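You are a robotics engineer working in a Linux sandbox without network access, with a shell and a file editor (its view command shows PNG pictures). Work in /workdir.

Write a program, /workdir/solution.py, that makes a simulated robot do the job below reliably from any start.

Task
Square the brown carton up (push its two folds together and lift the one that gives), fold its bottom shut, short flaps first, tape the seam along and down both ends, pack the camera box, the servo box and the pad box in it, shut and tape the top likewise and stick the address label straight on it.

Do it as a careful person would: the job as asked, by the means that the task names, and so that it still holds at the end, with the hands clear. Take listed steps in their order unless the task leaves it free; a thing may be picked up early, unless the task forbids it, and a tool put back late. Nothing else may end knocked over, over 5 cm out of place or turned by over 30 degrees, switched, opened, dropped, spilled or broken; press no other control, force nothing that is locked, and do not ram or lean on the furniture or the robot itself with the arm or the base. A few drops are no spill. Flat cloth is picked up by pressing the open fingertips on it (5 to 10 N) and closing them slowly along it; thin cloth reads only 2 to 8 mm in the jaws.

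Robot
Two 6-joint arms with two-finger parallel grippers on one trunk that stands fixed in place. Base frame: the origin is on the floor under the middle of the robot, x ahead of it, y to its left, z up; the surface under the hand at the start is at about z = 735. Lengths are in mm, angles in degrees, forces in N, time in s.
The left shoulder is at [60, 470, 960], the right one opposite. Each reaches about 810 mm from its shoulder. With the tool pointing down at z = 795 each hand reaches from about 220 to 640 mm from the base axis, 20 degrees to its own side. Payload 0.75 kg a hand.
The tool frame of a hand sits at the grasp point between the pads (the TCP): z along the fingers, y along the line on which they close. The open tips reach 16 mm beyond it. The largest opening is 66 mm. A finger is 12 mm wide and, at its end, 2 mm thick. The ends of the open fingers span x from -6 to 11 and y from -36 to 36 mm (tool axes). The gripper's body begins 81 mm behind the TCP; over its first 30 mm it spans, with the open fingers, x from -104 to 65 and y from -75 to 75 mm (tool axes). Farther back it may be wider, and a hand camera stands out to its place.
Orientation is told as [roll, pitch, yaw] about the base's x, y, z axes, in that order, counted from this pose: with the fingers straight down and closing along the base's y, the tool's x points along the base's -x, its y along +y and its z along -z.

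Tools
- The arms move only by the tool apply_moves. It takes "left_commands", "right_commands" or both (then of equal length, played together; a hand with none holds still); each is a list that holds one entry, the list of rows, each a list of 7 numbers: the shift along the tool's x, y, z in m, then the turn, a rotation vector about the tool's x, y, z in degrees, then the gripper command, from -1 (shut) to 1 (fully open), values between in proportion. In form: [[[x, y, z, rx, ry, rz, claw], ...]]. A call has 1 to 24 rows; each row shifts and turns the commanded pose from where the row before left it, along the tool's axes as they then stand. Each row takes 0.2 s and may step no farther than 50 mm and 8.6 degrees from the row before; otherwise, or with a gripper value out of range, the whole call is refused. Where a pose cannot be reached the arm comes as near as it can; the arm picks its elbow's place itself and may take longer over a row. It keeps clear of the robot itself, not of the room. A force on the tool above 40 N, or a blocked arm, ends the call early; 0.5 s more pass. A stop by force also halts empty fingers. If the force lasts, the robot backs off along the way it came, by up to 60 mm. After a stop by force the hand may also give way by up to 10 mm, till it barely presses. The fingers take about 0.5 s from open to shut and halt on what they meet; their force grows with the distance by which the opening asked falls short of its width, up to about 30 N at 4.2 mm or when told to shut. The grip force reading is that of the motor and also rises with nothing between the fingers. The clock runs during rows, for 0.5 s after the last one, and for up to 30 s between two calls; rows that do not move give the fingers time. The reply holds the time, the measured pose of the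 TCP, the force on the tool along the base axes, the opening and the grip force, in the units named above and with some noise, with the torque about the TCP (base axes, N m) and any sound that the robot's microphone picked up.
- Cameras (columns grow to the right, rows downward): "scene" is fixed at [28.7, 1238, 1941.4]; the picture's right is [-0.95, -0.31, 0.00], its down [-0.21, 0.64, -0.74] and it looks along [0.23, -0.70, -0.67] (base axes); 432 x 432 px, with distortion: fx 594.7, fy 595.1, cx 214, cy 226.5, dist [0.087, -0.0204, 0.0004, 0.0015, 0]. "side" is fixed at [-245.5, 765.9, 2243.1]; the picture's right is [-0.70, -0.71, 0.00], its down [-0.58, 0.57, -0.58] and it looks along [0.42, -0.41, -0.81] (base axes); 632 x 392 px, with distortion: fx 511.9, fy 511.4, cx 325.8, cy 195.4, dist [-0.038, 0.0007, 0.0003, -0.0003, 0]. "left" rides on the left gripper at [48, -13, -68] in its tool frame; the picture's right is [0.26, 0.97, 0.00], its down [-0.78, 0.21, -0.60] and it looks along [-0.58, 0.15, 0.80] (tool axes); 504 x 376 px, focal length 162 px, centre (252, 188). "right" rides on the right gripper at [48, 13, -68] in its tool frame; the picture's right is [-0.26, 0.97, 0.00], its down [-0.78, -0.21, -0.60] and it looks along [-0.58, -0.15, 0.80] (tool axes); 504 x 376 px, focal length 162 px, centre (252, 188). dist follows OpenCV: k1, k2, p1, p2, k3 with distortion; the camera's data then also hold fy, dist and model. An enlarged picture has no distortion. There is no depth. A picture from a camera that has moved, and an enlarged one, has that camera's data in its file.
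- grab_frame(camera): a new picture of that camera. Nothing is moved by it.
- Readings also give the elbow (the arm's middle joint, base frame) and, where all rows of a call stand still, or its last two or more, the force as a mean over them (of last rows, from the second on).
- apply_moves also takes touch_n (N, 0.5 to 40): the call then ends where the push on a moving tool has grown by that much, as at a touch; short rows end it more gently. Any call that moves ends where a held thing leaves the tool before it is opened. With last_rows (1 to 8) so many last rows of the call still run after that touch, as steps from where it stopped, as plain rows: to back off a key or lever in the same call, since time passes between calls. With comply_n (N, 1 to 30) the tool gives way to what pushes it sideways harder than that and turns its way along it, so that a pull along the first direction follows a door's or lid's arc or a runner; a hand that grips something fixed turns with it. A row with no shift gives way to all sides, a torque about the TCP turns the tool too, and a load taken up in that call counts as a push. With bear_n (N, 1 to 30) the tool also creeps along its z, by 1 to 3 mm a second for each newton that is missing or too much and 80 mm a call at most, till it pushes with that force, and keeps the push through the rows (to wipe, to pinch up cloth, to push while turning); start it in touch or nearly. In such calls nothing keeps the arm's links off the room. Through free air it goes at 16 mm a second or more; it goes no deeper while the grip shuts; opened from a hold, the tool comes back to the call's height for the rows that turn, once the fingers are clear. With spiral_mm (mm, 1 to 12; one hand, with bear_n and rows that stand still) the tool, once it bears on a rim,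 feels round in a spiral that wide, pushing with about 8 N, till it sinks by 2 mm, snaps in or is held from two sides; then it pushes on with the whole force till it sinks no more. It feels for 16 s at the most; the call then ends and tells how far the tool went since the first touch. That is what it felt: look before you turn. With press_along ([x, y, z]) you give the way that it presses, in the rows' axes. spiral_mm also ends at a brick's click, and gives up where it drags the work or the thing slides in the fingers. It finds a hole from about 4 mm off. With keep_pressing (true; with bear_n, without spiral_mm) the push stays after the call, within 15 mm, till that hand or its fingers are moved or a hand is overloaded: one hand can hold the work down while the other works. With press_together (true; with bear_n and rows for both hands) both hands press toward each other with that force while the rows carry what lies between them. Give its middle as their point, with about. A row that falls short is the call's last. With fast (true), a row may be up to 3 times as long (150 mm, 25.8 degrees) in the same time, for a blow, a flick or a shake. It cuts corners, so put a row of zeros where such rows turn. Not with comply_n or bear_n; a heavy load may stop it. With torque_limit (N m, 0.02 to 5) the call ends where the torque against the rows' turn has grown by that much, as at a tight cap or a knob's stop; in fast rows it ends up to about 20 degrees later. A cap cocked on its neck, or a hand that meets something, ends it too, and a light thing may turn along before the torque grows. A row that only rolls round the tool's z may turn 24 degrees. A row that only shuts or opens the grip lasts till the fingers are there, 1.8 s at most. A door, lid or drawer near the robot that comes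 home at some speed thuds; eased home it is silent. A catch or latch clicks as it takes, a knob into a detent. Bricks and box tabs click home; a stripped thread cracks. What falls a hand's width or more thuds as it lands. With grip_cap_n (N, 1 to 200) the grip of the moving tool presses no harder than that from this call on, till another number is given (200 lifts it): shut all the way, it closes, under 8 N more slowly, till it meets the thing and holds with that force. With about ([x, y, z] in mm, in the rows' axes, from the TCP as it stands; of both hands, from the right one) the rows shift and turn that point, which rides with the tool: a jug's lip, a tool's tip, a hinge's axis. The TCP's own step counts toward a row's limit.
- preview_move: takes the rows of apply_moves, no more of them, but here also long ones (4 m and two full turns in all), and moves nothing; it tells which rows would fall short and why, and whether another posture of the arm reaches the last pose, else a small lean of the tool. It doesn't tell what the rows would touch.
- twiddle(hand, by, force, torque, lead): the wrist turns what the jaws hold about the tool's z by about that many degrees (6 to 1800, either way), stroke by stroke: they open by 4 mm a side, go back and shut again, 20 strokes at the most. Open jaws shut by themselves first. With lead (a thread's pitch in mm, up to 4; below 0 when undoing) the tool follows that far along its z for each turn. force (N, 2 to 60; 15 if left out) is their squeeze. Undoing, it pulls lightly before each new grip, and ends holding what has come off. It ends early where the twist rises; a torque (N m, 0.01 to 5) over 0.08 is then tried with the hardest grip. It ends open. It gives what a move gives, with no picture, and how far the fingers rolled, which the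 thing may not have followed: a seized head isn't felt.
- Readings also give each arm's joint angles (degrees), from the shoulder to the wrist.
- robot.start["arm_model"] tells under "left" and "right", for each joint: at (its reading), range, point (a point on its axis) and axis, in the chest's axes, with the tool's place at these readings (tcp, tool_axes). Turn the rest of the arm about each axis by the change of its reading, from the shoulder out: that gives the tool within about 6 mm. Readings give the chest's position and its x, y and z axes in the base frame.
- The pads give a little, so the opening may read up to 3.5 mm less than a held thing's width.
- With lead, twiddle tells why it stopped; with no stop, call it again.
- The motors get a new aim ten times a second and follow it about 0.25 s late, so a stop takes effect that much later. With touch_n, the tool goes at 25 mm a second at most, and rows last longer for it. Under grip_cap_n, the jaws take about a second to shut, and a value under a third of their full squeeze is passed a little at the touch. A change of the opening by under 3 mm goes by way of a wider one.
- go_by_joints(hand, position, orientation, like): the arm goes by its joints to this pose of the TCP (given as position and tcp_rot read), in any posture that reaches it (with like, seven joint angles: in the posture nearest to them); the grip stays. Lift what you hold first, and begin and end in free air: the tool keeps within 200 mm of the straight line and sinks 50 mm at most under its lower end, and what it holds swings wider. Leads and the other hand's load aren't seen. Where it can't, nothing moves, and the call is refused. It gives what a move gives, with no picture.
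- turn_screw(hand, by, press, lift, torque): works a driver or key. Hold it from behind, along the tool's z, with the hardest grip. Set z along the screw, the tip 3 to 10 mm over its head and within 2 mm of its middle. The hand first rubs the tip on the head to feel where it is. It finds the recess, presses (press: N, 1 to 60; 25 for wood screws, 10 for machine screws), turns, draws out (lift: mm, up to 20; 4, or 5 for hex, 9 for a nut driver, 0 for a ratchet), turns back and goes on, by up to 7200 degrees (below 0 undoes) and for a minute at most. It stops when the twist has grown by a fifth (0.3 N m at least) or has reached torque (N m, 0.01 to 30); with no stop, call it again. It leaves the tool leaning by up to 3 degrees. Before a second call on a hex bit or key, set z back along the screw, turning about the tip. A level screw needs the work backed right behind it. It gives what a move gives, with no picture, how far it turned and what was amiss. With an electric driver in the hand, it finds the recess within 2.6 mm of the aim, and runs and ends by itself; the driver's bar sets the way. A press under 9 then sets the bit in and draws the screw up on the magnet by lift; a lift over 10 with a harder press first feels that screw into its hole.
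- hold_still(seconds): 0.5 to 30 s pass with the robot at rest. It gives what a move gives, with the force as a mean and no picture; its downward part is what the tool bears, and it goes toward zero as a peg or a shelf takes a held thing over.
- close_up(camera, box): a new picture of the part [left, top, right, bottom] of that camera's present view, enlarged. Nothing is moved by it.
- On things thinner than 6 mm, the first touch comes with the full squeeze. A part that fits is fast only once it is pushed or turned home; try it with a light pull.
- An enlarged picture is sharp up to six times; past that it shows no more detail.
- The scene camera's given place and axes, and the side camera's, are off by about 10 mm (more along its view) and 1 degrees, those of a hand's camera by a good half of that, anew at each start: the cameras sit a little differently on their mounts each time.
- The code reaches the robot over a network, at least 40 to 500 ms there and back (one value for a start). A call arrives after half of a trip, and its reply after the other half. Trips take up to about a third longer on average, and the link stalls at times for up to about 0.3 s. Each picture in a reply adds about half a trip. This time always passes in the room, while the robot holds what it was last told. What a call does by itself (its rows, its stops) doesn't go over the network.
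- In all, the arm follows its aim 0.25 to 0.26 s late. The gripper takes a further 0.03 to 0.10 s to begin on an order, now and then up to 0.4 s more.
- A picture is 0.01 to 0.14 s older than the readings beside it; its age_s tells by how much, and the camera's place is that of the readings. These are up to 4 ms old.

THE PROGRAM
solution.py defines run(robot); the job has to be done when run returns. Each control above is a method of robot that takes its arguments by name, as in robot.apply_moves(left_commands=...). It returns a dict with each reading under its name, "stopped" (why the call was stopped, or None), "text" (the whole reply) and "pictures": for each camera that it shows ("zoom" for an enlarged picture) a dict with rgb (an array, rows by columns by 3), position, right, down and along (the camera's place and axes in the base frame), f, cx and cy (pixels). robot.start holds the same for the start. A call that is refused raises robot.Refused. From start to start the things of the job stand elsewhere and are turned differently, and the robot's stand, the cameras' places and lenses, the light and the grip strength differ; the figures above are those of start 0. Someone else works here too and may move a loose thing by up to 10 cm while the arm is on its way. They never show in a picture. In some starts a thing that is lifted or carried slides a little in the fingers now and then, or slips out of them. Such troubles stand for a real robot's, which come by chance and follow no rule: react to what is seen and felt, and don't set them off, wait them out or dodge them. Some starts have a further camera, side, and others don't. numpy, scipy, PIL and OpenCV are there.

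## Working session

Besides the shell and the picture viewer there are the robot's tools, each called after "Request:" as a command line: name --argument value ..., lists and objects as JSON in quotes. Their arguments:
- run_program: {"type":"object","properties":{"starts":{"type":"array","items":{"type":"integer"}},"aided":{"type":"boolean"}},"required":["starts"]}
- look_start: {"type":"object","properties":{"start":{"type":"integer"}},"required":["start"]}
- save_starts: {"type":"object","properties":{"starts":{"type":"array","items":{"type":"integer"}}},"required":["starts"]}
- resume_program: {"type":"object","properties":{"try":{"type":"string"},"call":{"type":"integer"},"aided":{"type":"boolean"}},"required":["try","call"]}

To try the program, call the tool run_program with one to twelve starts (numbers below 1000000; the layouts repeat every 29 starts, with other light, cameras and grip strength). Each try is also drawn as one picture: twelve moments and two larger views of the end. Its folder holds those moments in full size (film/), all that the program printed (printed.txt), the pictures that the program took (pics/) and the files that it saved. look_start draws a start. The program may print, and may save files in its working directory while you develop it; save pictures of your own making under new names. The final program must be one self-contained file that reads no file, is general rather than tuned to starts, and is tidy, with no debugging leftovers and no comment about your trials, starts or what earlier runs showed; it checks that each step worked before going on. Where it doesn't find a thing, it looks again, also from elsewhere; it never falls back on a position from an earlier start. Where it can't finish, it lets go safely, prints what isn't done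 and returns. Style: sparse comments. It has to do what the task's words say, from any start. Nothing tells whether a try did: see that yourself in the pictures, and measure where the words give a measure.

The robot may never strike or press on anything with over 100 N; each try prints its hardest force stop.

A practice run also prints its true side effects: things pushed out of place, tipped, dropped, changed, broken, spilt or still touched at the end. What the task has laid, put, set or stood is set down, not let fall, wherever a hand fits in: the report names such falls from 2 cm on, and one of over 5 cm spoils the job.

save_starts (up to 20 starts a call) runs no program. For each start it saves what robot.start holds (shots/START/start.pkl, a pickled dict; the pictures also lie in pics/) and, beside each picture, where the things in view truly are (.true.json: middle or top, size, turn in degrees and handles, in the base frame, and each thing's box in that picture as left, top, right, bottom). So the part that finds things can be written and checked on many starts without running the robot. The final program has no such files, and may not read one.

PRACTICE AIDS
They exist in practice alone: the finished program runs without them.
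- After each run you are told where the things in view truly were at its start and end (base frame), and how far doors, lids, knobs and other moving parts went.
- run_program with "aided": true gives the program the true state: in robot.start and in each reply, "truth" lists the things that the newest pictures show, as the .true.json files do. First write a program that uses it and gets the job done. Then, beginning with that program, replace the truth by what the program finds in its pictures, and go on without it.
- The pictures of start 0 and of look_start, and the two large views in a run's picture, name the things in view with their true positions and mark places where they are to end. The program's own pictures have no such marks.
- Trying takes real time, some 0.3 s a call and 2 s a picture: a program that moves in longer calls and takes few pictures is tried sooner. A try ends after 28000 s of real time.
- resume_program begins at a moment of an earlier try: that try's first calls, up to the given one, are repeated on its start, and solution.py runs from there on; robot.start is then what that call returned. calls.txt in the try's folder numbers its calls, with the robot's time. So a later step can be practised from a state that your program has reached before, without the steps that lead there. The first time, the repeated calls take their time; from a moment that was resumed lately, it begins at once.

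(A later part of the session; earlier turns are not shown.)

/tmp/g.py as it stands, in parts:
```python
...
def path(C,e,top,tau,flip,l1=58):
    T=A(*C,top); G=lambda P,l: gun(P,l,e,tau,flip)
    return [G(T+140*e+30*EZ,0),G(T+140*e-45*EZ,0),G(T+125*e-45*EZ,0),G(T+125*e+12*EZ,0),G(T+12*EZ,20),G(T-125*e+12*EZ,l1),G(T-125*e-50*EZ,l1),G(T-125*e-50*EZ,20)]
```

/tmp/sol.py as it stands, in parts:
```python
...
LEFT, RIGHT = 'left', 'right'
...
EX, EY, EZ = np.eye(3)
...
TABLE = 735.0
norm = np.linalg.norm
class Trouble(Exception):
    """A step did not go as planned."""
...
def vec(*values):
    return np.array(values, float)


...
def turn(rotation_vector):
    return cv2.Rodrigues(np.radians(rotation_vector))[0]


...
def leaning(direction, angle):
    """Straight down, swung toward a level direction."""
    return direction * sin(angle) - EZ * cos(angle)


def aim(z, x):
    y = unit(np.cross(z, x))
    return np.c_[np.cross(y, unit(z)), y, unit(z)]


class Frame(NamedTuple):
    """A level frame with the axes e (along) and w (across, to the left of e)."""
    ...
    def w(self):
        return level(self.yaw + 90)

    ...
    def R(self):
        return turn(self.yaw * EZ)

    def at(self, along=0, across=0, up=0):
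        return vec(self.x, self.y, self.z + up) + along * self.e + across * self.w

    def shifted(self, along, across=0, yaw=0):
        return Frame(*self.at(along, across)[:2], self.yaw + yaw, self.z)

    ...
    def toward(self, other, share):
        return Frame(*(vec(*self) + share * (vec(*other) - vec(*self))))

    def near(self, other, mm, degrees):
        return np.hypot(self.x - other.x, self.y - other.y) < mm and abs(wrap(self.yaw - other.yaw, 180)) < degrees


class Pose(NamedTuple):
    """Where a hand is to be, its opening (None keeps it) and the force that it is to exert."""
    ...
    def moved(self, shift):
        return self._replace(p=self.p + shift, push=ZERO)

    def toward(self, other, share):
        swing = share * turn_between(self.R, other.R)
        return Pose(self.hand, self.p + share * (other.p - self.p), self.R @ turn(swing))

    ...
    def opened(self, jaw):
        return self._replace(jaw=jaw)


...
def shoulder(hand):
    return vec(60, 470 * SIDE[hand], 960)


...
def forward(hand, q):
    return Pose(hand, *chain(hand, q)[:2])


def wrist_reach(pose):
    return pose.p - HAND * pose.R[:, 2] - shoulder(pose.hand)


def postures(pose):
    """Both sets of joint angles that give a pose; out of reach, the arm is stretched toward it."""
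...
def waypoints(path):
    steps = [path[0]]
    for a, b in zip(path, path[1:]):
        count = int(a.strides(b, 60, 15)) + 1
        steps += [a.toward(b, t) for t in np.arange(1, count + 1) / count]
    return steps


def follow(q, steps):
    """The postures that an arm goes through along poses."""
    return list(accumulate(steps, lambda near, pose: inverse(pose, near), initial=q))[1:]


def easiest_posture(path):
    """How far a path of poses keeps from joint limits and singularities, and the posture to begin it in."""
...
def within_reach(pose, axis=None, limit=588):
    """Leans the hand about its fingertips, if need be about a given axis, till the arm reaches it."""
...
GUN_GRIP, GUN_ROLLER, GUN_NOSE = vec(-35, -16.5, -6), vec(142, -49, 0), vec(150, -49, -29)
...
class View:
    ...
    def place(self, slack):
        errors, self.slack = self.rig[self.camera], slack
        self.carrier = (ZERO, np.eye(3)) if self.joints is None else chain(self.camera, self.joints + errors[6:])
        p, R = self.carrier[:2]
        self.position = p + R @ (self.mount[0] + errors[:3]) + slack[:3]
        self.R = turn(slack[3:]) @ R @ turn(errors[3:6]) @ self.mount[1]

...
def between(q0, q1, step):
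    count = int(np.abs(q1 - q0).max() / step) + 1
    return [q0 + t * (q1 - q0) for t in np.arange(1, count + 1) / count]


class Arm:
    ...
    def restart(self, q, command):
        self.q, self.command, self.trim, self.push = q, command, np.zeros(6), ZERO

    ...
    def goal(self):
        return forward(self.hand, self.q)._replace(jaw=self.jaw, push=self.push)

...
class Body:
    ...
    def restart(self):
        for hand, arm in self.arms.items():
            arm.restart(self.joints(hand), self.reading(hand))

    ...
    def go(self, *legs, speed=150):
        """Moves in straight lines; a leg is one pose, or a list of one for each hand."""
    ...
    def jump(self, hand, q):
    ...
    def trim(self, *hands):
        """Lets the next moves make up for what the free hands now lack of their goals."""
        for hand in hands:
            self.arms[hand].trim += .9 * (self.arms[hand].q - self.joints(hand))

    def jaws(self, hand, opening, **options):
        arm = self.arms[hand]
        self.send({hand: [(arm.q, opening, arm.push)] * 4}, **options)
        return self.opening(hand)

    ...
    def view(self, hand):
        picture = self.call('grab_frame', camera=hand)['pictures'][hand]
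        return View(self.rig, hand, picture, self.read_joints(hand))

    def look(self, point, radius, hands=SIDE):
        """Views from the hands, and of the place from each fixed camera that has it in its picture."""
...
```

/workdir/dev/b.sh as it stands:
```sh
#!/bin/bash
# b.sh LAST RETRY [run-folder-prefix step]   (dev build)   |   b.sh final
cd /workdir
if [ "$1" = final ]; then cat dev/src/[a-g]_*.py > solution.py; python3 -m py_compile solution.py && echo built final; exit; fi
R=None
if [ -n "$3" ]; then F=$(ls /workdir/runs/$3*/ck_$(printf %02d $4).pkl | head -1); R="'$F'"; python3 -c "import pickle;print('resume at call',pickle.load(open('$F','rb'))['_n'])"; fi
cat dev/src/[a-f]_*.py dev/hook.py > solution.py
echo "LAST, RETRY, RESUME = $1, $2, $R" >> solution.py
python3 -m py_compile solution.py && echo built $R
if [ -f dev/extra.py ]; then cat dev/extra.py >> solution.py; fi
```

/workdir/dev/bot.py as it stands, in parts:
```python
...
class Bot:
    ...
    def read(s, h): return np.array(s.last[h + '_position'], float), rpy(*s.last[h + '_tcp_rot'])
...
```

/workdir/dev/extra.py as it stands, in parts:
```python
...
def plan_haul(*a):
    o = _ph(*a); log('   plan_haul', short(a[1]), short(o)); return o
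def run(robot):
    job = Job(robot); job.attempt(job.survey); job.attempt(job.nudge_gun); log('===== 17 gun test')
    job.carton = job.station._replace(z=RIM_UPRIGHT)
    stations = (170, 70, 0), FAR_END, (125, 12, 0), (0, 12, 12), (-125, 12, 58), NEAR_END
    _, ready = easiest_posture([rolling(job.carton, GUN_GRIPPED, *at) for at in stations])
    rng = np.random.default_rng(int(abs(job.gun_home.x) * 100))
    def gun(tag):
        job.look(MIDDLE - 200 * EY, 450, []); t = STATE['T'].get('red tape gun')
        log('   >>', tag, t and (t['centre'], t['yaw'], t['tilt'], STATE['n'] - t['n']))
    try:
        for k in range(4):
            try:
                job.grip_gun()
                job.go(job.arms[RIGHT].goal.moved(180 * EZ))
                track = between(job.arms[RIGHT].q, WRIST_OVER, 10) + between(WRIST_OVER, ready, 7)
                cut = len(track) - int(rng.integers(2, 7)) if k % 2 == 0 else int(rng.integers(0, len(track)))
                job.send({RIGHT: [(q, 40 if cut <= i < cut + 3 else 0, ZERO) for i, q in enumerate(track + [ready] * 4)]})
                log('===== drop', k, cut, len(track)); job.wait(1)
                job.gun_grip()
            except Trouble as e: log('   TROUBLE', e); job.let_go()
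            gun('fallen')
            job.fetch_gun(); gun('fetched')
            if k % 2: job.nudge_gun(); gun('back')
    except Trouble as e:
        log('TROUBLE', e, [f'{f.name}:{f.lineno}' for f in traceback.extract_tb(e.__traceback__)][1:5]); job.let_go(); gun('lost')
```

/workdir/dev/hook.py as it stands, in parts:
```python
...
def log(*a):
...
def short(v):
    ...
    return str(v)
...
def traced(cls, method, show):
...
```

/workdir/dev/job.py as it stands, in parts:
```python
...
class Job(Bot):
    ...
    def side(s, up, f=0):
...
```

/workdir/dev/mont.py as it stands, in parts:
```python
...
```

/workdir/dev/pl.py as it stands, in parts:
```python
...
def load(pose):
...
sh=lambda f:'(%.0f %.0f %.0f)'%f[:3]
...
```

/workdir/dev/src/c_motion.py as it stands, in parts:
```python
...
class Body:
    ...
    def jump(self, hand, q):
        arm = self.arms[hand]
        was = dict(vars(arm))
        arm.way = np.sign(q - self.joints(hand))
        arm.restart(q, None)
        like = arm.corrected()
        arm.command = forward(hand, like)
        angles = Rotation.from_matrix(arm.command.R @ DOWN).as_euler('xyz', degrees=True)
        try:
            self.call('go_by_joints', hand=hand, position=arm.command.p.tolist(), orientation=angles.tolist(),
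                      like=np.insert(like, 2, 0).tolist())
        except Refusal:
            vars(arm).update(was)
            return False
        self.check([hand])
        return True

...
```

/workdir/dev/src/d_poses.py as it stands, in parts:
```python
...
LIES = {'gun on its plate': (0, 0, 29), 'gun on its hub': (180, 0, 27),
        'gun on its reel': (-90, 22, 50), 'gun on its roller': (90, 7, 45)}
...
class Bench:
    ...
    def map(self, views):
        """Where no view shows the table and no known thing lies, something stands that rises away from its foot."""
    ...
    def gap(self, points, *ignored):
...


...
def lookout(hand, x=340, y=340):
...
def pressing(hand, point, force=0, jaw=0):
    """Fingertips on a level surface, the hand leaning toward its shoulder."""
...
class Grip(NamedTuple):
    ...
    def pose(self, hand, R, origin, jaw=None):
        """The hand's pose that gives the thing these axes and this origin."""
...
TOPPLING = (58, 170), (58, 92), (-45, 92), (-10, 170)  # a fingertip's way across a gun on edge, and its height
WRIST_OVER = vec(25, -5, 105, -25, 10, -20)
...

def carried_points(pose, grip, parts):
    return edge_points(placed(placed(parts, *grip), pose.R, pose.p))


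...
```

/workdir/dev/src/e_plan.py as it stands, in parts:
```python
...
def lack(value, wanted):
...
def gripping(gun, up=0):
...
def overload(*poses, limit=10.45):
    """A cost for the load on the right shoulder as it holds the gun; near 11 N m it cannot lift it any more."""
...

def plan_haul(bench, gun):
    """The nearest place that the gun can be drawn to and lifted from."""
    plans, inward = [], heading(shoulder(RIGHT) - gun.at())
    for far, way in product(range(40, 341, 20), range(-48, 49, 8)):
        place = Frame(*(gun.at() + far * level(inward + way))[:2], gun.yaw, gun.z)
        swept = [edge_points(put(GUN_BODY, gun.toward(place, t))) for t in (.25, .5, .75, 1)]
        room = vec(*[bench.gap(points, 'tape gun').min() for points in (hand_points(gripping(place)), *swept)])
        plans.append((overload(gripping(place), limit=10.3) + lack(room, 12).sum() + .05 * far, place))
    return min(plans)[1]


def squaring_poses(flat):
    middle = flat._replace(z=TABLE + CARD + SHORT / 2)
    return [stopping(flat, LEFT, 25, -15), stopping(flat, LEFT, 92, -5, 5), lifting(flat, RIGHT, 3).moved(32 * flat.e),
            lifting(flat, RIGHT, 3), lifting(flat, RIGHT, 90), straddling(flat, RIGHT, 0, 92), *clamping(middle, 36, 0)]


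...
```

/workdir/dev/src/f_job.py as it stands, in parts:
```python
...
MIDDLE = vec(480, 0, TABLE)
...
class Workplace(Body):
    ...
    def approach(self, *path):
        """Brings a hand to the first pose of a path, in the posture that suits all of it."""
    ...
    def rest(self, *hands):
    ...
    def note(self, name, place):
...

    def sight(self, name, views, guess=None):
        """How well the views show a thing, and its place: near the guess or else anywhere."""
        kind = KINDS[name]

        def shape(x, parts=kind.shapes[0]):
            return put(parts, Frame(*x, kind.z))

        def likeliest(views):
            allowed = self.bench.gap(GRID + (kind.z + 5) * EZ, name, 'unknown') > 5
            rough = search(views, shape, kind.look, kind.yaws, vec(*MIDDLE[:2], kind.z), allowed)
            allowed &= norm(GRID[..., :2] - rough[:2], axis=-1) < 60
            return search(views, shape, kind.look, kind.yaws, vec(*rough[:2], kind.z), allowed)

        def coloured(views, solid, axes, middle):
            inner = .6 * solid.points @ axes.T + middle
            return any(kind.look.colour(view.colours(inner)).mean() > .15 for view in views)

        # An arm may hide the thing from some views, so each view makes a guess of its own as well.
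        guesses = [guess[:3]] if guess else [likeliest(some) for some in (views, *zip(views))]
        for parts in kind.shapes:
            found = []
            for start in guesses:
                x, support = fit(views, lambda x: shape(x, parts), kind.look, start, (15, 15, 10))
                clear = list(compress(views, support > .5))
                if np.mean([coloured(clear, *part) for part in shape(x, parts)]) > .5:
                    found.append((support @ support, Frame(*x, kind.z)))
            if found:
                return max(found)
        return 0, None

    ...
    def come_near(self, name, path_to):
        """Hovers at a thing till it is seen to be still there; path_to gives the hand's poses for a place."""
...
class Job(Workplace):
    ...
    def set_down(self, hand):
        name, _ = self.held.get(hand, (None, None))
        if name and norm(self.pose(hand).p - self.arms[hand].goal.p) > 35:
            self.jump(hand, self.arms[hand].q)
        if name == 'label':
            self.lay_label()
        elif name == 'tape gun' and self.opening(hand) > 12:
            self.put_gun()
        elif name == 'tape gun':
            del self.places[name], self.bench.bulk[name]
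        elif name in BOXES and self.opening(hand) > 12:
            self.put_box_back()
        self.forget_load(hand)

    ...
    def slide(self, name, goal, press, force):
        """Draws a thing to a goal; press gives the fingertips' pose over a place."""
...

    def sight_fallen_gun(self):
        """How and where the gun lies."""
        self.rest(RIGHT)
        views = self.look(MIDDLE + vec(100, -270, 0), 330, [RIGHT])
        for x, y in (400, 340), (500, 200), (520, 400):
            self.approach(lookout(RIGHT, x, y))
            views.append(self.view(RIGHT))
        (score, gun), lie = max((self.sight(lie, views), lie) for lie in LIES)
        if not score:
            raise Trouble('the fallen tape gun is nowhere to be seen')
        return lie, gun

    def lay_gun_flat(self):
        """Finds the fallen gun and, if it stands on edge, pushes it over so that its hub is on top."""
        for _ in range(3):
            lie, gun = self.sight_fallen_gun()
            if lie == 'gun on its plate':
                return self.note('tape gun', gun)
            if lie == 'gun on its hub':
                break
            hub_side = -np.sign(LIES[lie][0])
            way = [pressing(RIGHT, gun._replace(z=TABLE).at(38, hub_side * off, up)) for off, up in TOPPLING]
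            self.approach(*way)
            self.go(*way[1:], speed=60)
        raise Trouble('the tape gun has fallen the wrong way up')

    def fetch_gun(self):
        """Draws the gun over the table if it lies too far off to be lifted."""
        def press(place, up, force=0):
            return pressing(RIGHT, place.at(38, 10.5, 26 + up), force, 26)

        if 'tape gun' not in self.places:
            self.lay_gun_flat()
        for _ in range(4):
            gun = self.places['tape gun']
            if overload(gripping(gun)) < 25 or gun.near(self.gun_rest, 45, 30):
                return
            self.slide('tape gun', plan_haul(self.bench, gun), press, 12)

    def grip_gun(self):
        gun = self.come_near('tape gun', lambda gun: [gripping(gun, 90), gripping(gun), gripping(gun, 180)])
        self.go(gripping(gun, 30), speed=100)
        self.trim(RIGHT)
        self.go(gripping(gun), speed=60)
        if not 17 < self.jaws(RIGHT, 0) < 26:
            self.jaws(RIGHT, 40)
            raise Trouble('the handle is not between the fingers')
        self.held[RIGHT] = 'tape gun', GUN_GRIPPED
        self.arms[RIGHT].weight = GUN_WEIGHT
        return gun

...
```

Request:
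run_program --starts '[19,23,12,5]' --aided true

```text
start 19: the program ran to its end; ended at 150 s after 123 calls; force stops 0; side effects: none; picture: runs/113_start19/film.png
truly, at the start (base frame, mm): brown carton middle [485.0, 75.0, 737.0], turned -90.0 degrees; camera box middle [444.0, 256.0, 752.0], turned -41.0 degrees; brown carton inside top [440.0, 75.0, 813.0], turned -90.0 degrees; servo box middle [398.0, 371.0, 755.0], turned 128.0 degrees; pad box middle [620.0, 265.0, 751.0], turned 98.0 degrees; address label middle [453.0, -435.0, 810.0], turned -90.0 degrees; brown carton left bottom flap middle [400.0, 110.0, 743.0], turned to 0.0 degrees (shut 90.0, open 0.0); brown carton left wall middle [485.0, 110.0, 743.0], turned to 2.0 degrees (shut 90.0, open 0.0); ball of twine middle [485.0, 520.0, 770.0], turned -90.0 degrees; brown carton back bottom flap middle [396.0, -75.0, 746.0], turned to 0.0 degrees (shut 90.0, open 0.0); brown carton right bottom flap middle [400.0, -110.0, 739.0], turned to -0.0 degrees (shut 90.0, open 0.0); brown carton front bottom flap middle [396.0, 75.0, 737.0], turned to 0.0 degrees (shut 90.0, open 0.0); brown carton left top flap middle [570.0, 110.0, 743.0], turned to 0.0 degrees (shut 90.0, open 0.0); brown carton back wall middle [485.0, -75.0, 746.0], turned to 178.0 degrees (shut 90.0, open 0.0); brown carton front top flap middle [574.0, 75.0, 737.0], turned to 0.0 degrees (shut 90.0, open 0.0); brown carton right wall middle [485.0, -110.0, 739.0], turned to 2.0 degrees (shut 90.0, open 0.0)
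truly, at the end (base frame, mm): brown carton middle [468.0, 99.0, 737.0], turned -86.0 degrees; camera box middle [443.0, 258.0, 752.0], turned -41.0 degrees; brown carton inside top [423.0, 95.0, 813.0], turned -86.0 degrees; servo box middle [398.0, 371.0, 755.0], turned 128.0 degrees; pad box middle [620.0, 265.0, 751.0], turned 98.0 degrees; address label middle [453.0, -435.0, 810.0], turned -90.0 degrees; label feeder middle [486.0, -435.0, 772.0], turned -90.0 degrees; brown carton left bottom flap middle [380.0, 127.0, 743.0], turned to 0.3 degrees (shut 90.0, open 0.0); ball of twine middle [485.0, 520.0, 770.0], turned -90.0 degrees; brown carton left wall middle [465.0, 134.0, 743.0], turned to 2.0 degrees (shut 90.0, open 0.0); brown carton front bottom flap middle [379.0, 92.0, 737.0], turned to 0.1 degrees (shut 90.0, open 0.0); red tape gun middle [617.0, -310.0, 762.0], turned 155.0 degrees; brown carton back bottom flap middle [391.0, -58.0, 746.0], turned to -0.1 degrees (shut 90.0, open 0.0); brown carton right wall middle [482.0, -86.0, 739.0], turned to 2.0 degrees (shut 90.0, open 0.0); brown carton left top flap middle [550.0, 140.0, 743.0], turned to 0.1 degrees (shut 90.0, open 0.0); brown carton back wall middle [479.0, -51.0, 746.0], turned to 178.0 degrees (shut 90.0, open 0.0)
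truly, parts that move: brown carton left bottom flap turns from 90 (shut) to 0 (open) degrees: 0 at the start, 0 to 0.3 on the way, 0.3 at the end; brown carton left wall turns from 90 (shut) to 0 (open) degrees: 2 at the start, 2 to 2 on the way, 2 at the end; brown carton back bottom flap turns from 90 (shut) to 0 (open) degrees: 0 at the start, -0.1 to 0 on the way, -0.1 at the end; brown carton right bottom flap turns from 90 (shut) to 0 (open) degrees: -0 at the start, -0 to 0.4 on the way, 0.4 at the end; brown carton front bottom flap turns from 90 (shut) to 0 (open) degrees: 0 at the start, 0 to 0.1 on the way, 0.1 at the end; brown carton left top flap turns from 90 (shut) to 0 (open) degrees: 0 at the start, 0 to 0.1 on the way, 0.1 at the end; brown carton back wall turns from 90 (shut) to 0 (open) degrees: 178 at the start, 178 to 178 on the way, 178 at the end; brown carton front top flap turns from 90 (shut) to 0 (open) degrees: 0 at the start, 0 to 0.2 on the way, 0.2 at the end

start 23: the program ran to its end; ended at 157 s after 160 calls; force stops 0; side effects: pk gun is still touched; picture: runs/113_start23/film.png
truly, at the start (base frame, mm): brown carton middle [397.0, 222.0, 737.0], turned -80.0 degrees; camera box middle [572.0, 284.0, 752.0], turned -74.0 degrees; brown carton inside top [353.0, 214.0, 813.0], turned -80.0 degrees; servo box middle [384.0, 491.0, 755.0], turned 76.0 degrees; pad box middle [681.0, 379.0, 751.0], turned 173.0 degrees; address label middle [539.0, -349.0, 810.0], turned -127.0 degrees; brown carton back bottom flap middle [334.0, 59.0, 746.0], turned to 0.0 degrees (shut 90.0, open 0.0); brown carton back wall middle [422.0, 74.0, 746.0], turned to 178.0 degrees (shut 90.0, open 0.0); brown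 carton front bottom flap middle [309.0, 207.0, 737.0], turned to 0.0 degrees (shut 90.0, open 0.0); brown carton left bottom flap middle [307.0, 242.0, 743.0], turned to 0.0 degrees (shut 90.0, open 0.0); brown carton back top flap middle [510.0, 89.0, 746.0], turned to 0.0 degrees (shut 90.0, open 0.0); brown carton left wall middle [391.0, 257.0, 743.0], turned to 2.0 degrees (shut 90.0, open 0.0); red tape gun middle [493.0, -156.0, 764.0], turned -6.0 degrees; brown carton front top flap middle [484.0, 237.0, 737.0], turned to 0.0 degrees (shut 90.0, open 0.0); brown carton left top flap middle [475.0, 271.0, 743.0], turned to 0.0 degrees (shut 90.0, open 0.0); ball of twine middle [485.0, 620.0, 770.0], turned -90.0 degrees
truly, at the end (base frame, mm): brown carton middle [397.0, 222.0, 737.0], turned -80.0 degrees; camera box middle [572.0, 284.0, 752.0], turned -74.0 degrees; brown carton inside top [353.0, 214.0, 813.0], turned -80.0 degrees; servo box middle [384.0, 491.0, 755.0], turned 76.0 degrees; pad box middle [681.0, 379.0, 751.0], turned 173.0 degrees; address label middle [539.0, -349.0, 810.0], turned -127.0 degrees; red tape gun middle [569.0, -271.0, 1115.0], turned -74.0 degrees; brown carton left bottom flap middle [307.0, 242.0, 743.0], turned to 0.0 degrees (shut 90.0, open 0.0); brown carton left wall middle [391.0, 257.0, 743.0], turned to 2.0 degrees (shut 90.0, open 0.0); brown carton front bottom flap middle [309.0, 207.0, 737.0], turned to 0.0 degrees (shut 90.0, open 0.0); brown carton left top flap middle [475.0, 271.0, 743.0], turned to 0.0 degrees (shut 90.0, open 0.0); brown carton front top flap middle [484.0, 237.0, 737.0], turned to 0.0 degrees (shut 90.0, open 0.0); label feeder middle [565.0, -369.0, 772.0], turned -127.0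 degrees; brown carton back bottom flap middle [334.0, 59.0, 746.0], turned to 0.0 degrees (shut 90.0, open 0.0); brown carton back wall middle [422.0, 74.0, 746.0], turned to 178.0 degrees (shut 90.0, open 0.0); brown carton back top flap middle [510.0, 89.0, 746.0], turned to 0.0 degrees (shut 90.0, open 0.0)
truly, parts that move: brown carton back bottom flap turns from 90 (shut) to 0 (open) degrees: 0 at the start, 0 to 0 on the way, 0 at the end; brown carton back wall turns from 90 (shut) to 0 (open) degrees: 178 at the start, 178 to 178 on the way, 178 at the end; brown carton front bottom flap turns from 90 (shut) to 0 (open) degrees: 0 at the start, 0 to 0 on the way, 0 at the end; brown carton left bottom flap turns from 90 (shut) to 0 (open) degrees: 0 at the start, 0 to 0 on the way, 0 at the end; brown carton back top flap turns from 90 (shut) to 0 (open) degrees: 0 at the start, 0 to 0 on the way, 0 at the end; brown carton left wall turns from 90 (shut) to 0 (open) degrees: 2 at the start, 2 to 2 on the way, 2 at the end; brown carton front top flap turns from 90 (shut) to 0 (open) degrees: 0 at the start, 0 to 0 on the way, 0 at the end; brown carton left top flap turns from 90 (shut) to 0 (open) degrees: 0 at the start, 0 to 0 on the way, 0 at the end

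start 12: the program ran to its end; ended at 132 s after 140 calls; force stops 0; side effects: pk gun is still touched; picture: runs/113_start12/film.png
truly, at the start (base frame, mm): brown carton middle [326.0, 100.0, 737.0], turned -69.0 degrees; camera box middle [515.0, 306.0, 752.0], turned -172.0 degrees; brown carton inside top [284.0, 85.0, 813.0], turned -69.0 degrees; servo box middle [312.0, 285.0, 755.0], turned 100.0 degrees; pad box middle [298.0, 437.0, 751.0], turned -41.0 degrees; address label middle [453.0, -420.0, 810.0], turned -101.0 degrees; brown carton back bottom flap middle [297.0, -71.0, 746.0], turned to 0.0 degrees (shut 90.0, open 0.0); brown carton right bottom flap middle [313.0, -103.0, 739.0], turned to -0.0 degrees (shut 90.0, open 0.0); brown carton back wall middle [379.0, -39.0, 746.0], turned to 178.0 degrees (shut 90.0, open 0.0); brown carton right wall middle [392.0, -72.0, 739.0], turned to 2.0 degrees (shut 90.0, open 0.0); brown carton front bottom flap middle [243.0, 69.0, 737.0], turned to 0.0 degrees (shut 90.0, open 0.0); brown carton left bottom flap middle [234.0, 103.0, 743.0], turned to 0.0 degrees (shut 90.0, open 0.0); ball of twine middle [385.0, 570.0, 770.0], turned -90.0 degrees; brown carton back top flap middle [462.0, -8.0, 746.0], turned to 0.0 degrees (shut 90.0, open 0.0); brown carton left wall middle [313.0, 133.0, 743.0], turned to 2.0 degrees (shut 90.0, open 0.0); brown carton left top flap middle [392.0, 164.0, 743.0], turned to 0.0 degrees (shut 90.0, open 0.0)
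truly, at the end (base frame, mm): camera box middle [515.0, 306.0, 752.0], turned -172.0 degrees; brown carton inside top [284.0, 85.0, 813.0], turned -69.0 degrees; servo box middle [312.0, 285.0, 755.0], turned 100.0 degrees; pad box middle [298.0, 437.0, 751.0], turned -41.0 degrees; address label middle [453.0, -420.0, 810.0], turned -101.0 degrees; red tape gun middle [569.0, -249.0, 1120.0], turned -64.0 degrees; brown carton left top flap middle [392.0, 164.0, 743.0], turned to 0.0 degrees (shut 90.0, open 0.0); brown carton left wall middle [313.0, 133.0, 743.0], turned to 2.0 degrees (shut 90.0, open 0.0); brown carton front top flap middle [409.0, 132.0, 737.0], turned to 0.0 degrees (shut 90.0, open 0.0); ball of twine middle [385.0, 570.0, 770.0], turned -90.0 degrees; brown carton left bottom flap middle [234.0, 103.0, 743.0], turned to 0.0 degrees (shut 90.0, open 0.0); brown carton front bottom flap middle [243.0, 69.0, 737.0], turned to 0.0 degrees (shut 90.0, open 0.0); second hole punch lever middle [735.0, -323.0, 793.0], turned to -0.0 degrees (shut 0.0, open 16.0); label feeder middle [485.0, -426.0, 772.0], turned -101.0 degrees; box file middle [745.0, -530.0, 915.0], turned -90.0 degrees; hole punch middle [745.0, -320.0, 754.0], turned -75.0 degrees
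truly, parts that move: brown carton back bottom flap turns from 90 (shut) to 0 (open) degrees: 0 at the start, 0 to 0 on the way, 0 at the end; brown carton right bottom flap turns from 90 (shut) to 0 (open) degrees: -0 at the start, -0 to -0 on the way, -0 at the end; brown carton back wall turns from 90 (shut) to 0 (open) degrees: 178 at the start, 178 to 178 on the way, 178 at the end; brown carton right wall turns from 90 (shut) to 0 (open) degrees: 2 at the start, 2 to 2 on the way, 2 at the end; brown carton front bottom flap turns from 90 (shut) to 0 (open) degrees: 0 at the start, 0 to 0 on the way, 0 at the end; brown carton left bottom flap turns from 90 (shut) to 0 (open) degrees: 0 at the start, 0 to 0 on the way, 0 at the end; brown carton back top flap turns from 90 (shut) to 0 (open) degrees: 0 at the start, 0 to 0 on the way, 0 at the end; brown carton left wall turns from 90 (shut) to 0 (open) degrees: 2 at the start, 2 to 2 on the way, 2 at the end

start 5: the program ran to its end; ended at 142 s after 142 calls; force stops 0; side effects: pk gun is still touched; picture: runs/113_start5/film.png
truly, at the start (base frame, mm): brown carton middle [352.0, 107.0, 737.0], turned -62.0 degrees; camera box middle [372.0, 333.0, 752.0], turned 22.0 degrees; brown carton inside top [312.0, 86.0, 813.0], turned -62.0 degrees; servo box middle [490.0, 302.0, 755.0], turned -31.0 degrees; pad box middle [570.0, 131.0, 751.0], turned 144.0 degrees; address label middle [333.0, -451.0, 810.0], turned -81.0 degrees; brown carton back bottom flap middle [343.0, -67.0, 746.0], turned to 0.0 degrees (shut 90.0, open 0.0); brown carton right bottom flap middle [363.0, -97.0, 739.0], turned to -0.0 degrees (shut 90.0, open 0.0); brown carton back wall middle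 [422.0, -26.0, 746.0], turned to 178.0 degrees (shut 90.0, open 0.0); brown carton right wall middle [438.0, -57.0, 739.0], turned to 2.0 degrees (shut 90.0, open 0.0); brown carton left top flap middle [411.0, 177.0, 743.0], turned to 0.0 degrees (shut 90.0, open 0.0); brown carton left wall middle [336.0, 138.0, 743.0], turned to 2.0 degrees (shut 90.0, open 0.0); brown carton front top flap middle [431.0, 148.0, 737.0], turned to 0.0 degrees (shut 90.0, open 0.0); brown carton front bottom flap middle [273.0, 65.0, 737.0], turned to 0.0 degrees (shut 90.0, open 0.0); brown carton back top flap middle [500.0, 15.0, 746.0], turned to 0.0 degrees (shut 90.0, open 0.0); brown carton right top flap middle [513.0, -18.0, 739.0], turned to -0.0 degrees (shut 90.0, open 0.0)
truly, at the end (base frame, mm): brown carton middle [352.0, 107.0, 737.0], turned -62.0 degrees; camera box middle [372.0, 333.0, 752.0], turned 22.0 degrees; brown carton inside top [312.0, 86.0, 813.0], turned -62.0 degrees; servo box middle [490.0, 302.0, 755.0], turned -31.0 degrees; pad box middle [570.0, 131.0, 751.0], turned 144.0 degrees; address label middle [333.0, -451.0, 810.0], turned -81.0 degrees; red tape gun middle [593.0, -243.0, 1111.0], turned -10.0 degrees; brown carton left top flap middle [411.0, 177.0, 743.0], turned to 0.0 degrees (shut 90.0, open 0.0); brown carton left wall middle [336.0, 138.0, 743.0], turned to 2.0 degrees (shut 90.0, open 0.0); ball of twine middle [435.0, 520.0, 770.0], turned -90.0 degrees; brown carton front top flap middle [431.0, 148.0, 737.0], turned to 0.0 degrees (shut 90.0, open 0.0); brown carton left bottom flap middle [260.0, 98.0, 743.0], turned to 0.0 degrees (shut 90.0, open 0.0); brown carton front bottom flap middle [273.0, 65.0, 737.0],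 turned to 0.0 degrees (shut 90.0, open 0.0); second hole punch lever middle [785.0, -372.0, 793.0], turned to -0.0 degrees (shut 0.0, open 16.0); leaflet middle [802.0, -26.0, 868.0], turned -88.0 degrees; brown carton right wall middle [438.0, -57.0, 739.0], turned to 2.0 degrees (shut 90.0, open 0.0)
truly, parts that move: brown carton back bottom flap turns from 90 (shut) to 0 (open) degrees: 0 at the start, 0 to 0 on the way, 0 at the end; brown carton right bottom flap turns from 90 (shut) to 0 (open) degrees: -0 at the start, -0 to -0 on the way, -0 at the end; brown carton back wall turns from 90 (shut) to 0 (open) degrees: 178 at the start, 178 to 178 on the way, 178 at the end; brown carton right wall turns from 90 (shut) to 0 (open) degrees: 2 at the start, 2 to 2 on the way, 2 at the end; brown carton left top flap turns from 90 (shut) to 0 (open) degrees: 0 at the start, 0 to 0 on the way, 0 at the end; brown carton left wall turns from 90 (shut) to 0 (open) degrees: 2 at the start, 2 to 2 on the way, 2 at the end; brown carton front top flap turns from 90 (shut) to 0 (open) degrees: 0 at the start, 0 to 0 on the way, 0 at the end; brown carton front bottom flap turns from 90 (shut) to 0 (open) degrees: 0 at the start, 0 to 0 on the way, 0 at the end
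```

```bash
cd /workdir; for s in 19 23 12 5; do echo "--- $s"; sed -n '/gun test/,$p' runs/113_start$s/log.txt | grep -v '^  \. \|     fit\|0.00 None' | cut -c1-180; done; python3 dev/mont.py 4 480 $(for s in 19 23 12 5; do ls runs/113_start$s/film/11_*; done)
```

```text
--- 19
===== 17 gun test
   find tape gun (496 -289 2.3) TRUE [494.0, -286.0, 764.0] 2.0 tilt 0
===== drop 0 22 24
   TROUBLE in gun_grip the tape gun has slipped out of the fingers
   TROUBLE the tape gun has slipped out of the fingers
   >> fallen ([617.0, -310.0, 762.0], 155.0, 176, 0)
   sight gun on its plate 1.06 (626 -303 139.1) TRUE [617.0, -310.0, 762.0] 155.0 tilt 176
   sight gun on its hub 1.49 (622 -311 155.5) TRUE [617.0, -310.0, 762.0] 155.0 tilt 176
TROUBLE the tape gun has fallen the wrong way up ['fetch_gun:1841', 'lay_gun_flat:1833']
   >> lost ([617.0, -310.0, 762.0], 155.0, 176, 0)
--- 23
===== 17 gun test
   find tape gun (510 -212 -6.1) TRUE [509.0, -215.0, 764.0] -6.0 tilt 0
   TROUBLE the right hand is held back
   REFUSED go_by_joints it found no way there; nothing moved
   REFUSED go_by_joints it found no way there; nothing moved
   >> fallen ([569.0, -271.0, 1118.0], -73.0, 80, 0)
   >> fetched ([569.0, -271.0, 1118.0], -73.0, 80, 0)
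   TROUBLE the right hand is not free
   REFUSED go_by_joints it found no way there; nothing moved
   REFUSED go_by_joints it found no way there; nothing moved
   >> fallen ([569.0, -271.0, 1116.0], -74.0, 80, 0)
   >> fetched ([569.0, -271.0, 1116.0], -74.0, 80, 0)
   >> back ([569.0, -271.0, 1116.0], -74.0, 80, 0)
   TROUBLE the right hand is not free
   REFUSED go_by_joints it found no way there; nothing moved
   REFUSED go_by_joints it found no way there; nothing moved
   >> fallen ([569.0, -271.0, 1115.0], -74.0, 80, 0)
   >> fetched ([569.0, -271.0, 1115.0], -74.0, 80, 0)
   TROUBLE the right hand is not free
   REFUSED go_by_joints it found no way there; nothing moved
   REFUSED go_by_joints it found no way there; nothing moved
   >> fallen ([569.0, -271.0, 1115.0], -74.0, 80, 0)
   >> fetched ([569.0, -271.0, 1115.0], -74.0, 80, 0)
   >> back ([569.0, -271.0, 1115.0], -74.0, 80, 0)
--- 12
===== 17 gun test
   find tape gun (460 -250 8.3) TRUE [461.0, -243.0, 764.0] 9.0 tilt 0
   TROUBLE the right hand is held back
   REFUSED go_by_joints it found no way there; nothing moved
   REFUSED go_by_joints it found no way there; nothing moved
   >> fallen ([568.0, -249.0, 1124.0], -63.0, 83, 0)
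   >> fetched ([568.0, -249.0, 1124.0], -63.0, 83, 0)
   TROUBLE the right hand is not free
   REFUSED go_by_joints it found no way there; nothing moved
   REFUSED go_by_joints it found no way there; nothing moved
   >> fallen ([568.0, -249.0, 1122.0], -64.0, 82, 0)
   >> fetched ([568.0, -249.0, 1122.0], -64.0, 82, 0)
   >> back ([568.0, -249.0, 1122.0], -64.0, 82, 0)
   TROUBLE the right hand is not free
   REFUSED go_by_joints it found no way there; nothing moved
   REFUSED go_by_joints it found no way there; nothing moved
   >> fallen ([568.0, -249.0, 1121.0], -64.0, 82, 0)
   >> fetched ([568.0, -249.0, 1121.0], -64.0, 82, 0)
   TROUBLE the right hand is not free
   REFUSED go_by_joints it found no way there; nothing moved
   REFUSED go_by_joints it found no way there; nothing moved
   >> fallen ([569.0, -249.0, 1120.0], -64.0, 82, 0)
   >> fetched ([569.0, -249.0, 1120.0], -64.0, 82, 0)
   >> back ([569.0, -249.0, 1120.0], -64.0, 82, 0)
--- 5
===== 17 gun test
   find tape gun (455 -257 6.6) TRUE [458.0, -257.0, 764.0] 7.0 tilt 0
   TROUBLE the right hand is held back
   REFUSED go_by_joints it found no way there; nothing moved
   REFUSED go_by_joints it found no way there; nothing moved
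   >> fallen ([593.0, -244.0, 1115.0], -10.0, 112, 0)
   >> fetched ([593.0, -244.0, 1115.0], -10.0, 112, 0)
   TROUBLE the right hand is not free
   REFUSED go_by_joints it found no way there; nothing moved
   REFUSED go_by_joints it found no way there; nothing moved
   >> fallen ([593.0, -244.0, 1113.0], -10.0, 111, 0)
   >> fetched ([593.0, -244.0, 1113.0], -10.0, 111, 0)
   >> back ([593.0, -244.0, 1113.0], -10.0, 111, 0)
   TROUBLE the right hand is not free
   REFUSED go_by_joints it found no way there; nothing moved
   REFUSED go_by_joints it found no way there; nothing moved
   >> fallen ([593.0, -243.0, 1112.0], -10.0, 111, 0)
   >> fetched ([593.0, -243.0, 1112.0], -10.0, 111, 0)
   TROUBLE the right hand is not free
   REFUSED go_by_joints it found no way there; nothing moved
   REFUSED go_by_joints it found no way there; nothing moved
   >> fallen ([593.0, -243.0, 1111.0], -10.0, 111, 0)
   >> fetched ([593.0, -243.0, 1111.0], -10.0, 111, 0)
   >> back ([593.0, -243.0, 1111.0], -10.0, 111, 0)
```

```bash
cd /workdir; cat > /tmp/ed.py <<'EOF'
import sys,re; sys.path.insert(0,'dev'); from sub import sub
s=open('dev/src/f_job.py').read()
a=s.index("    def sight_fallen_gun(self):"); b=s.index("    def grip_gun(self):")
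s=s[:a]+'''    def sight_fallen_gun(self):
        """Tells how the gun lies, and notes where."""
        self.lose('tape gun', *LIES)
        self.rest(RIGHT)
        views = self.look(MIDDLE + vec(100, -270, 0), 330, [RIGHT])
        for x, y in (400, 340), (500, 200), (520, 400):
            self.approach(lookout(RIGHT, x, y))
            views.append(self.view(RIGHT))
        (score, gun), lie = max((self.sight(lie, views), lie) for lie in LIES)
        if not score:
            raise Trouble('the fallen tape gun is nowhere to be seen')
        self.note('tape gun' if lie == 'gun on its plate' else lie, gun)
        return lie

    def topple_gun(self, lie):
        """Pushes the gun off its edge so that its hub is on top."""
        gun, hub_side = self.places[lie]._replace(z=TABLE), -np.sign(LIES[lie][0])
        way = [pressing(RIGHT, gun.at(38, hub_side * off, up)) for off, up in TOPPLING]
        self.approach(*way)
        self.go(*way[1:], speed=60)

    def haul_gun(self, name):
        """Draws the gun over the table if it lies too far off to be lifted."""
        def press(place, up, force=0):
            return pressing(RIGHT, place.at(38, 0, 27 + up), force, 26)

        for _ in range(4):
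            gun = self.places[name]
            if overload(gripping(gun)) < 25 or gun.near(self.gun_rest, 45, 30):
                return
            self.slide(name, plan_haul(self.bench, name, gun), press, 12)

    def turn_gun(self, lie):
        """Lets the gun hang by the end of its handle, and lays it down on its other side."""
        above, down, *way = plan_turning(self.come_near(lie, plan_turning))
        self.go(above.toward(down, .6), speed=100)
        self.trim(RIGHT)
        self.go(down, speed=60)
        try:
            if self.jaws(RIGHT, 0, grip_cap_n=19) > 12:
                self.go(*way, speed=90)
        finally:
            self.jaws(RIGHT, 40, grip_cap_n=200)
        self.go(self.arms[RIGHT].goal.moved(-80 * self.arms[RIGHT].goal.R[:, 2]))

    def fetch_gun(self):
        """Gets the gun to lie hub up and in reach, also after a fall."""
        for _ in range(5):
            lie = 'tape gun' not in self.places and self.sight_fallen_gun()
            if 'tape gun' in self.places:
                return self.haul_gun('tape gun')
            if lie == 'gun on its hub':
                self.haul_gun(lie)
                self.turn_gun(lie)
            else:
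                self.topple_gun(lie)
        raise Trouble('the fallen tape gun cannot be laid hub up')

'''+s[b:]
open('dev/src/f_job.py','w').write(s)
sub('f', "            del self.places[name], self.bench.bulk[name]\n", "            self.lose(name)\n")
sub('f', """    def sight(self, name, views, guess=None):""", """    def lose(self, *names):
        for name, known in product(names, (self.places, self.bench.bulk)):
            known.pop(name, None)

    def sight(self, name, views, guess=None):""")
sub('f', """        if name and norm(self.pose(hand).p - self.arms[hand].goal.p) > 35:
            self.jump(hand, self.arms[hand].q)
""", """        arm = self.arms[hand]
        if name and norm(self.pose(hand).p - arm.goal.p) > 35 and not self.jump(hand, arm.q):
            self.restart()
""")
sub('e', "def plan_haul(bench, gun):", "def plan_haul(bench, name, gun):")
sub('e', "bench.gap(points, 'tape gun').min() for points in (hand", "bench.gap(points, name).min() for points in (hand")
sub('e', """def squaring_poses(flat):""", '''def plan_turning(gun):
    """From above the handle's end of a gun on its hub, up, round and down again."""
    lying, ways = gun.shifted(0, 17), []
    above, down = (upending(lying, 1, 0, up=up).opened(40) for up in (80, 0))
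    rise = [upending(lying, 1, angle) for angle in range(15, 76, 15)] + [upending(lying, 1, 90, up=45)]
    for spin in -168, 168:
        turned = gun.shifted(GUN_NOSE[0], 0, spin + 180).shifted(-GUN_NOSE[0], -17)
        halfway = rise[-1]._replace(R=turn(spin / 2 * EZ) @ rise[-1].R)
        # Rocking the hand brings the hanging nose forward.
        descent = (90, 0, 45), (90, -18, 45), (90, 16, 45), (78, 16), *zip(range(60, -1, -15))
        ways.append([above, down, *rise, halfway, *[upending(turned, -1, *at) for at in descent]])
    return max(ways, key=lambda way: min(map(headroom, follow(postures(above)[0], waypoints(way)))))


def squaring_poses(flat):''')
sub('d', """def carried_points(""", '''def upending(handle, facing, angle, tilt=0, up=0):
    """The hand on the end of the gun's handle, which is raised by an angle about the nose."""
    p = handle._replace(z=TABLE).at(GUN_NOSE[0], 0, up) + turn(angle * handle.w) @ (23 * EZ - 270 * handle.e)
    return within_reach(Pose(RIGHT, p, aim(leaning(handle.e, tilt), facing * handle.e)), handle.w)


def carried_points(''')
EOF
python3 /tmp/ed.py; awk 'length>120' dev/src/*.py
cat > /tmp/t.py <<'EOF'
import sys; sys.path.insert(0,'/workdir/dev')
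from pl import *
for x,y in (502,-276),(527,-245),(460,-300):
  for yaw in 0,30,80,115,150,170,200,-90:
    g=Frame(x,y,yaw,762); w=plan_turning(g); e,q=easiest_posture(w); Q=np.array(follow(q,waypoints(w)))
    print(sh(g),'%.0f'%overload(gripping(g)),'ease %.0f'%e,'headroom %.0f'%min(map(headroom,Q)),'reach %.0f'%max(norm(wrist_reach(p)) for p in waypoints(w)),'j5 %.0f'%Q[:,4].max(),'j6',Q[[0,-1],5].round(),'lean',[int(np.degrees(np.arccos(-p.R[2,2]))) for p in w], 'top load %.1f'%load(w[7]))
EOF
python3 /tmp/t.py
```

```text
(502 -276 0) 0 ease -61 headroom 7 reach 722 j5 119 j6 [-147.    8.] lean [0, 0, 0, 0, 0, 0, 13, 35, 35, 32, 26, 33, 15, 0, 0, 0, 0, 0] top load 11.4
(502 -276 30) 0 ease -48 headroom -1 reach 697 j5 112 j6 [174.  10.] lean [0, 0, 0, 0, 0, 0, 12, 34, 34, 34, 26, 35, 16, 0, 0, 0, 0, 0] top load 11.4
(502 -276 80) 0 ease -43 headroom -1 reach 686 j5 127 j6 [111. -55.] lean [0, 0, 0, 0, 0, 0, 0, 23, 23, 28, 26, 29, 15, 0, 0, 0, 0, 0] top load 10.7
(502 -276 115) 0 ease 6 headroom 25 reach 588 j5 101 j6 [ 74. -94.] lean [0, 0, 0, 0, 0, 0, 0, 0, 0, 8, 8, 15, 15, 0, 0, 0, 0, 0] top load 9.6
(502 -276 150) 0 ease 15 headroom 15 reach 556 j5 94 j6 [  43. -127.] lean [0, 0, 0, 0, 0, 0, 0, 0, 0, 0, 17, 15, 15, 0, 0, 0, 0, 0] top load 7.0
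(502 -276 170) 0 ease 8 headroom 8 reach 584 j5 98 j6 [  26. -144.] lean [0, 0, 0, 0, 0, 0, 0, 0, 0, 0, 17, 15, 15, 0, 0, 0, 0, 0] top load 5.8
(502 -276 200) 0 ease 5 headroom 5 reach 587 j5 102 j6 [   1. -168.] lean [5, 3, 0, 0, 0, 0, 0, 0, 0, 0, 17, 15, 15, 0, 0, 0, 0, 3] top load 5.1
(502 -276 -90) 0 ease 14 headroom 14 reach 562 j5 97 j6 [-56. 118.] lean [0, 0, 0, 0, 0, 0, 0, 0, 0, 0, 17, 15, 15, 0, 0, 0, 0, 0] top load 8.7
(527 -245 0) 0 ease -79 headroom 6 reach 758 j5 120 j6 [-145.   11.] lean [0, 0, 0, 0, 0, 3, 22, 44, 44, 40, 26, 41, 22, 0, 0, 0, 0, 0] top load 11.8
(527 -245 30) 0 ease -61 headroom -3 reach 722 j5 109 j6 [177.  12.] lean [0, 0, 0, 0, 0, 1, 20, 43, 43, 43, 26, 44, 25, 1, 0, 0, 0, 0] top load 11.8
(527 -245 80) 0 ease -67 headroom -5 reach 735 j5 131 j6 [114. -52.] lean [0, 0, 0, 0, 0, 0, 12, 36, 36, 38, 26, 39, 20, 0, 0, 0, 0, 0] top load 11.1
(527 -245 115) 15 ease -23 headroom -4 reach 646 j5 130 j6 [ 77. -91.] lean [0, 0, 0, 0, 0, 0, 0, 15, 15, 27, 26, 28, 15, 0, 0, 0, 0, 0] top load 10.2
(527 -245 150) 55 ease 6 headroom 7 reach 587 j5 98 j6 [  45. -124.] lean [0, 0, 0, 0, 0, 0, 0, 0, 0, 0, 17, 15, 15, 0, 0, 0, 0, 0] top load 8.0
(527 -245 170) 65 ease 5 headroom 5 reach 588 j5 100 j6 [  30. -140.] lean [8, 7, 4, 0, 0, 0, 0, 0, 0, 0, 17, 15, 15, 0, 0, 0, 1, 3] top load 6.7
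(527 -245 200) 52 ease 5 headroom 5 reach 588 j5 104 j6 [   4. -164.] lean [14, 13, 9, 4, 0, 0, 0, 0, 0, 0, 17, 15, 15, 0, 0, 3, 9, 12] top load 5.9
(527 -245 -90) 0 ease 5 headroom 5 reach 588 j5 100 j6 [-57. 118.] lean [5, 2, 0, 0, 0, 0, 0, 0, 0, 0, 17, 15, 15, 0, 0, 0, 0, 0] top load 9.4
(460 -300 0) 0 ease -38 headroom 7 reach 676 j5 119 j6 [-146.    7.] lean [0, 0, 0, 0, 0, 0, 0, 23, 23, 21, 20, 22, 15, 0, 0, 0, 0, 0] top load 10.9
(460 -300 30) 0 ease -30 headroom -1 reach 659 j5 114 j6 [173.  10.] lean [0, 0, 0, 0, 0, 0, 0, 23, 23, 23, 22, 24, 15, 0, 0, 0, 0, 0] top load 10.9
(460 -300 80) 0 ease -12 headroom 3 reach 624 j5 123 j6 [109. -58.] lean [0, 0, 0, 0, 0, 0, 0, 8, 8, 14, 13, 15, 15, 0, 0, 0, 0, 0] top load 10.3
(460 -300 115) 0 ease 7 headroom 12 reach 587 j5 114 j6 [ 72. -97.] lean [0, 0, 0, 0, 0, 0, 0, 0, 0, 0, 17, 15, 15, 0, 0, 0, 0, 0] top load 8.5
(460 -300 150) 0 ease 24 headroom 24 reach 510 j5 91 j6 [  41. -129.] lean [0, 0, 0, 0, 0, 0, 0, 0, 0, 0, 17, 15, 15, 0, 0, 0, 0, 0] top load 6.0
(460 -300 170) 0 ease 19 headroom 19 reach 538 j5 95 j6 [  24. -146.] lean [0, 0, 0, 0, 0, 0, 0, 0, 0, 0, 17, 15, 15, 0, 0, 0, 0, 0] top load 4.7
(460 -300 200) 0 ease 5 headroom 5 reach 560 j5 101 j6 [   1. -170.] lean [0, 0, 0, 0, 0, 0, 0, 0, 0, 0, 17, 15, 15, 0, 0, 0, 0, 0] top load 4.0
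(460 -300 -90) 0 ease 24 headroom 24 reach 514 j5 95 j6 [-55. 119.] lean [0, 0, 0, 0, 0, 0, 0, 0, 0, 0, 17, 15, 15, 0, 0, 0, 0, 0] top load 7.7
```

```bash
cd /workdir; cat > /tmp/ed.py <<'EOF'
import sys,re; sys.path.insert(0,'dev'); from sub import sub
sub('e', "def plan_haul(bench, name, gun):", '''def remoteness(name, gun, limit=10.45):
    """A cost for a gun that lies too far off to be lifted or, if it has fallen over, to be stood on its nose."""
    nose = norm((gun.at(GUN_NOSE[0]) - shoulder(RIGHT))[:2])
    return overload(gripping(gun), limit=limit) + (name in LIES) * lack(450, nose)


def plan_haul(bench, name, gun):''')
sub('e', "plans.append((overload(gripping(place), limit=10.3) + lack(room", "plans.append((remoteness(name, place, 10.3) + lack(room")
sub('f', "if overload(gripping(gun)) < 25 or gun.near(self.gun_rest, 45, 30):", "if remoteness(name, gun) < 25 or name not in LIES and gun.near(self.gun_rest, 45, 30):")
s=open('dev/extra.py').read()
s=s.replace("WRIST_OVER, 10) + between(WRIST_OVER, ready, 7)","WRIST_OVER, 6) + between(WRIST_OVER, ready, 4)").replace("rng.integers(2, 7)","rng.integers(2, 9)").replace("short(a[1]), short(o)","short(a[2]), short(o)")
s=s.replace("def run(robot):","""traced(Job, 'turn_gun', lambda s, o, *a: log('   turned'))
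traced(Job, 'topple_gun', lambda s, o, *a: log('   toppled'))
def run(robot):""")
open('dev/extra.py','w').write(s)
EOF
python3 /tmp/ed.py; awk 'length>120' dev/src/*.py; dev/b.sh 18 1
```

```text
built None
```

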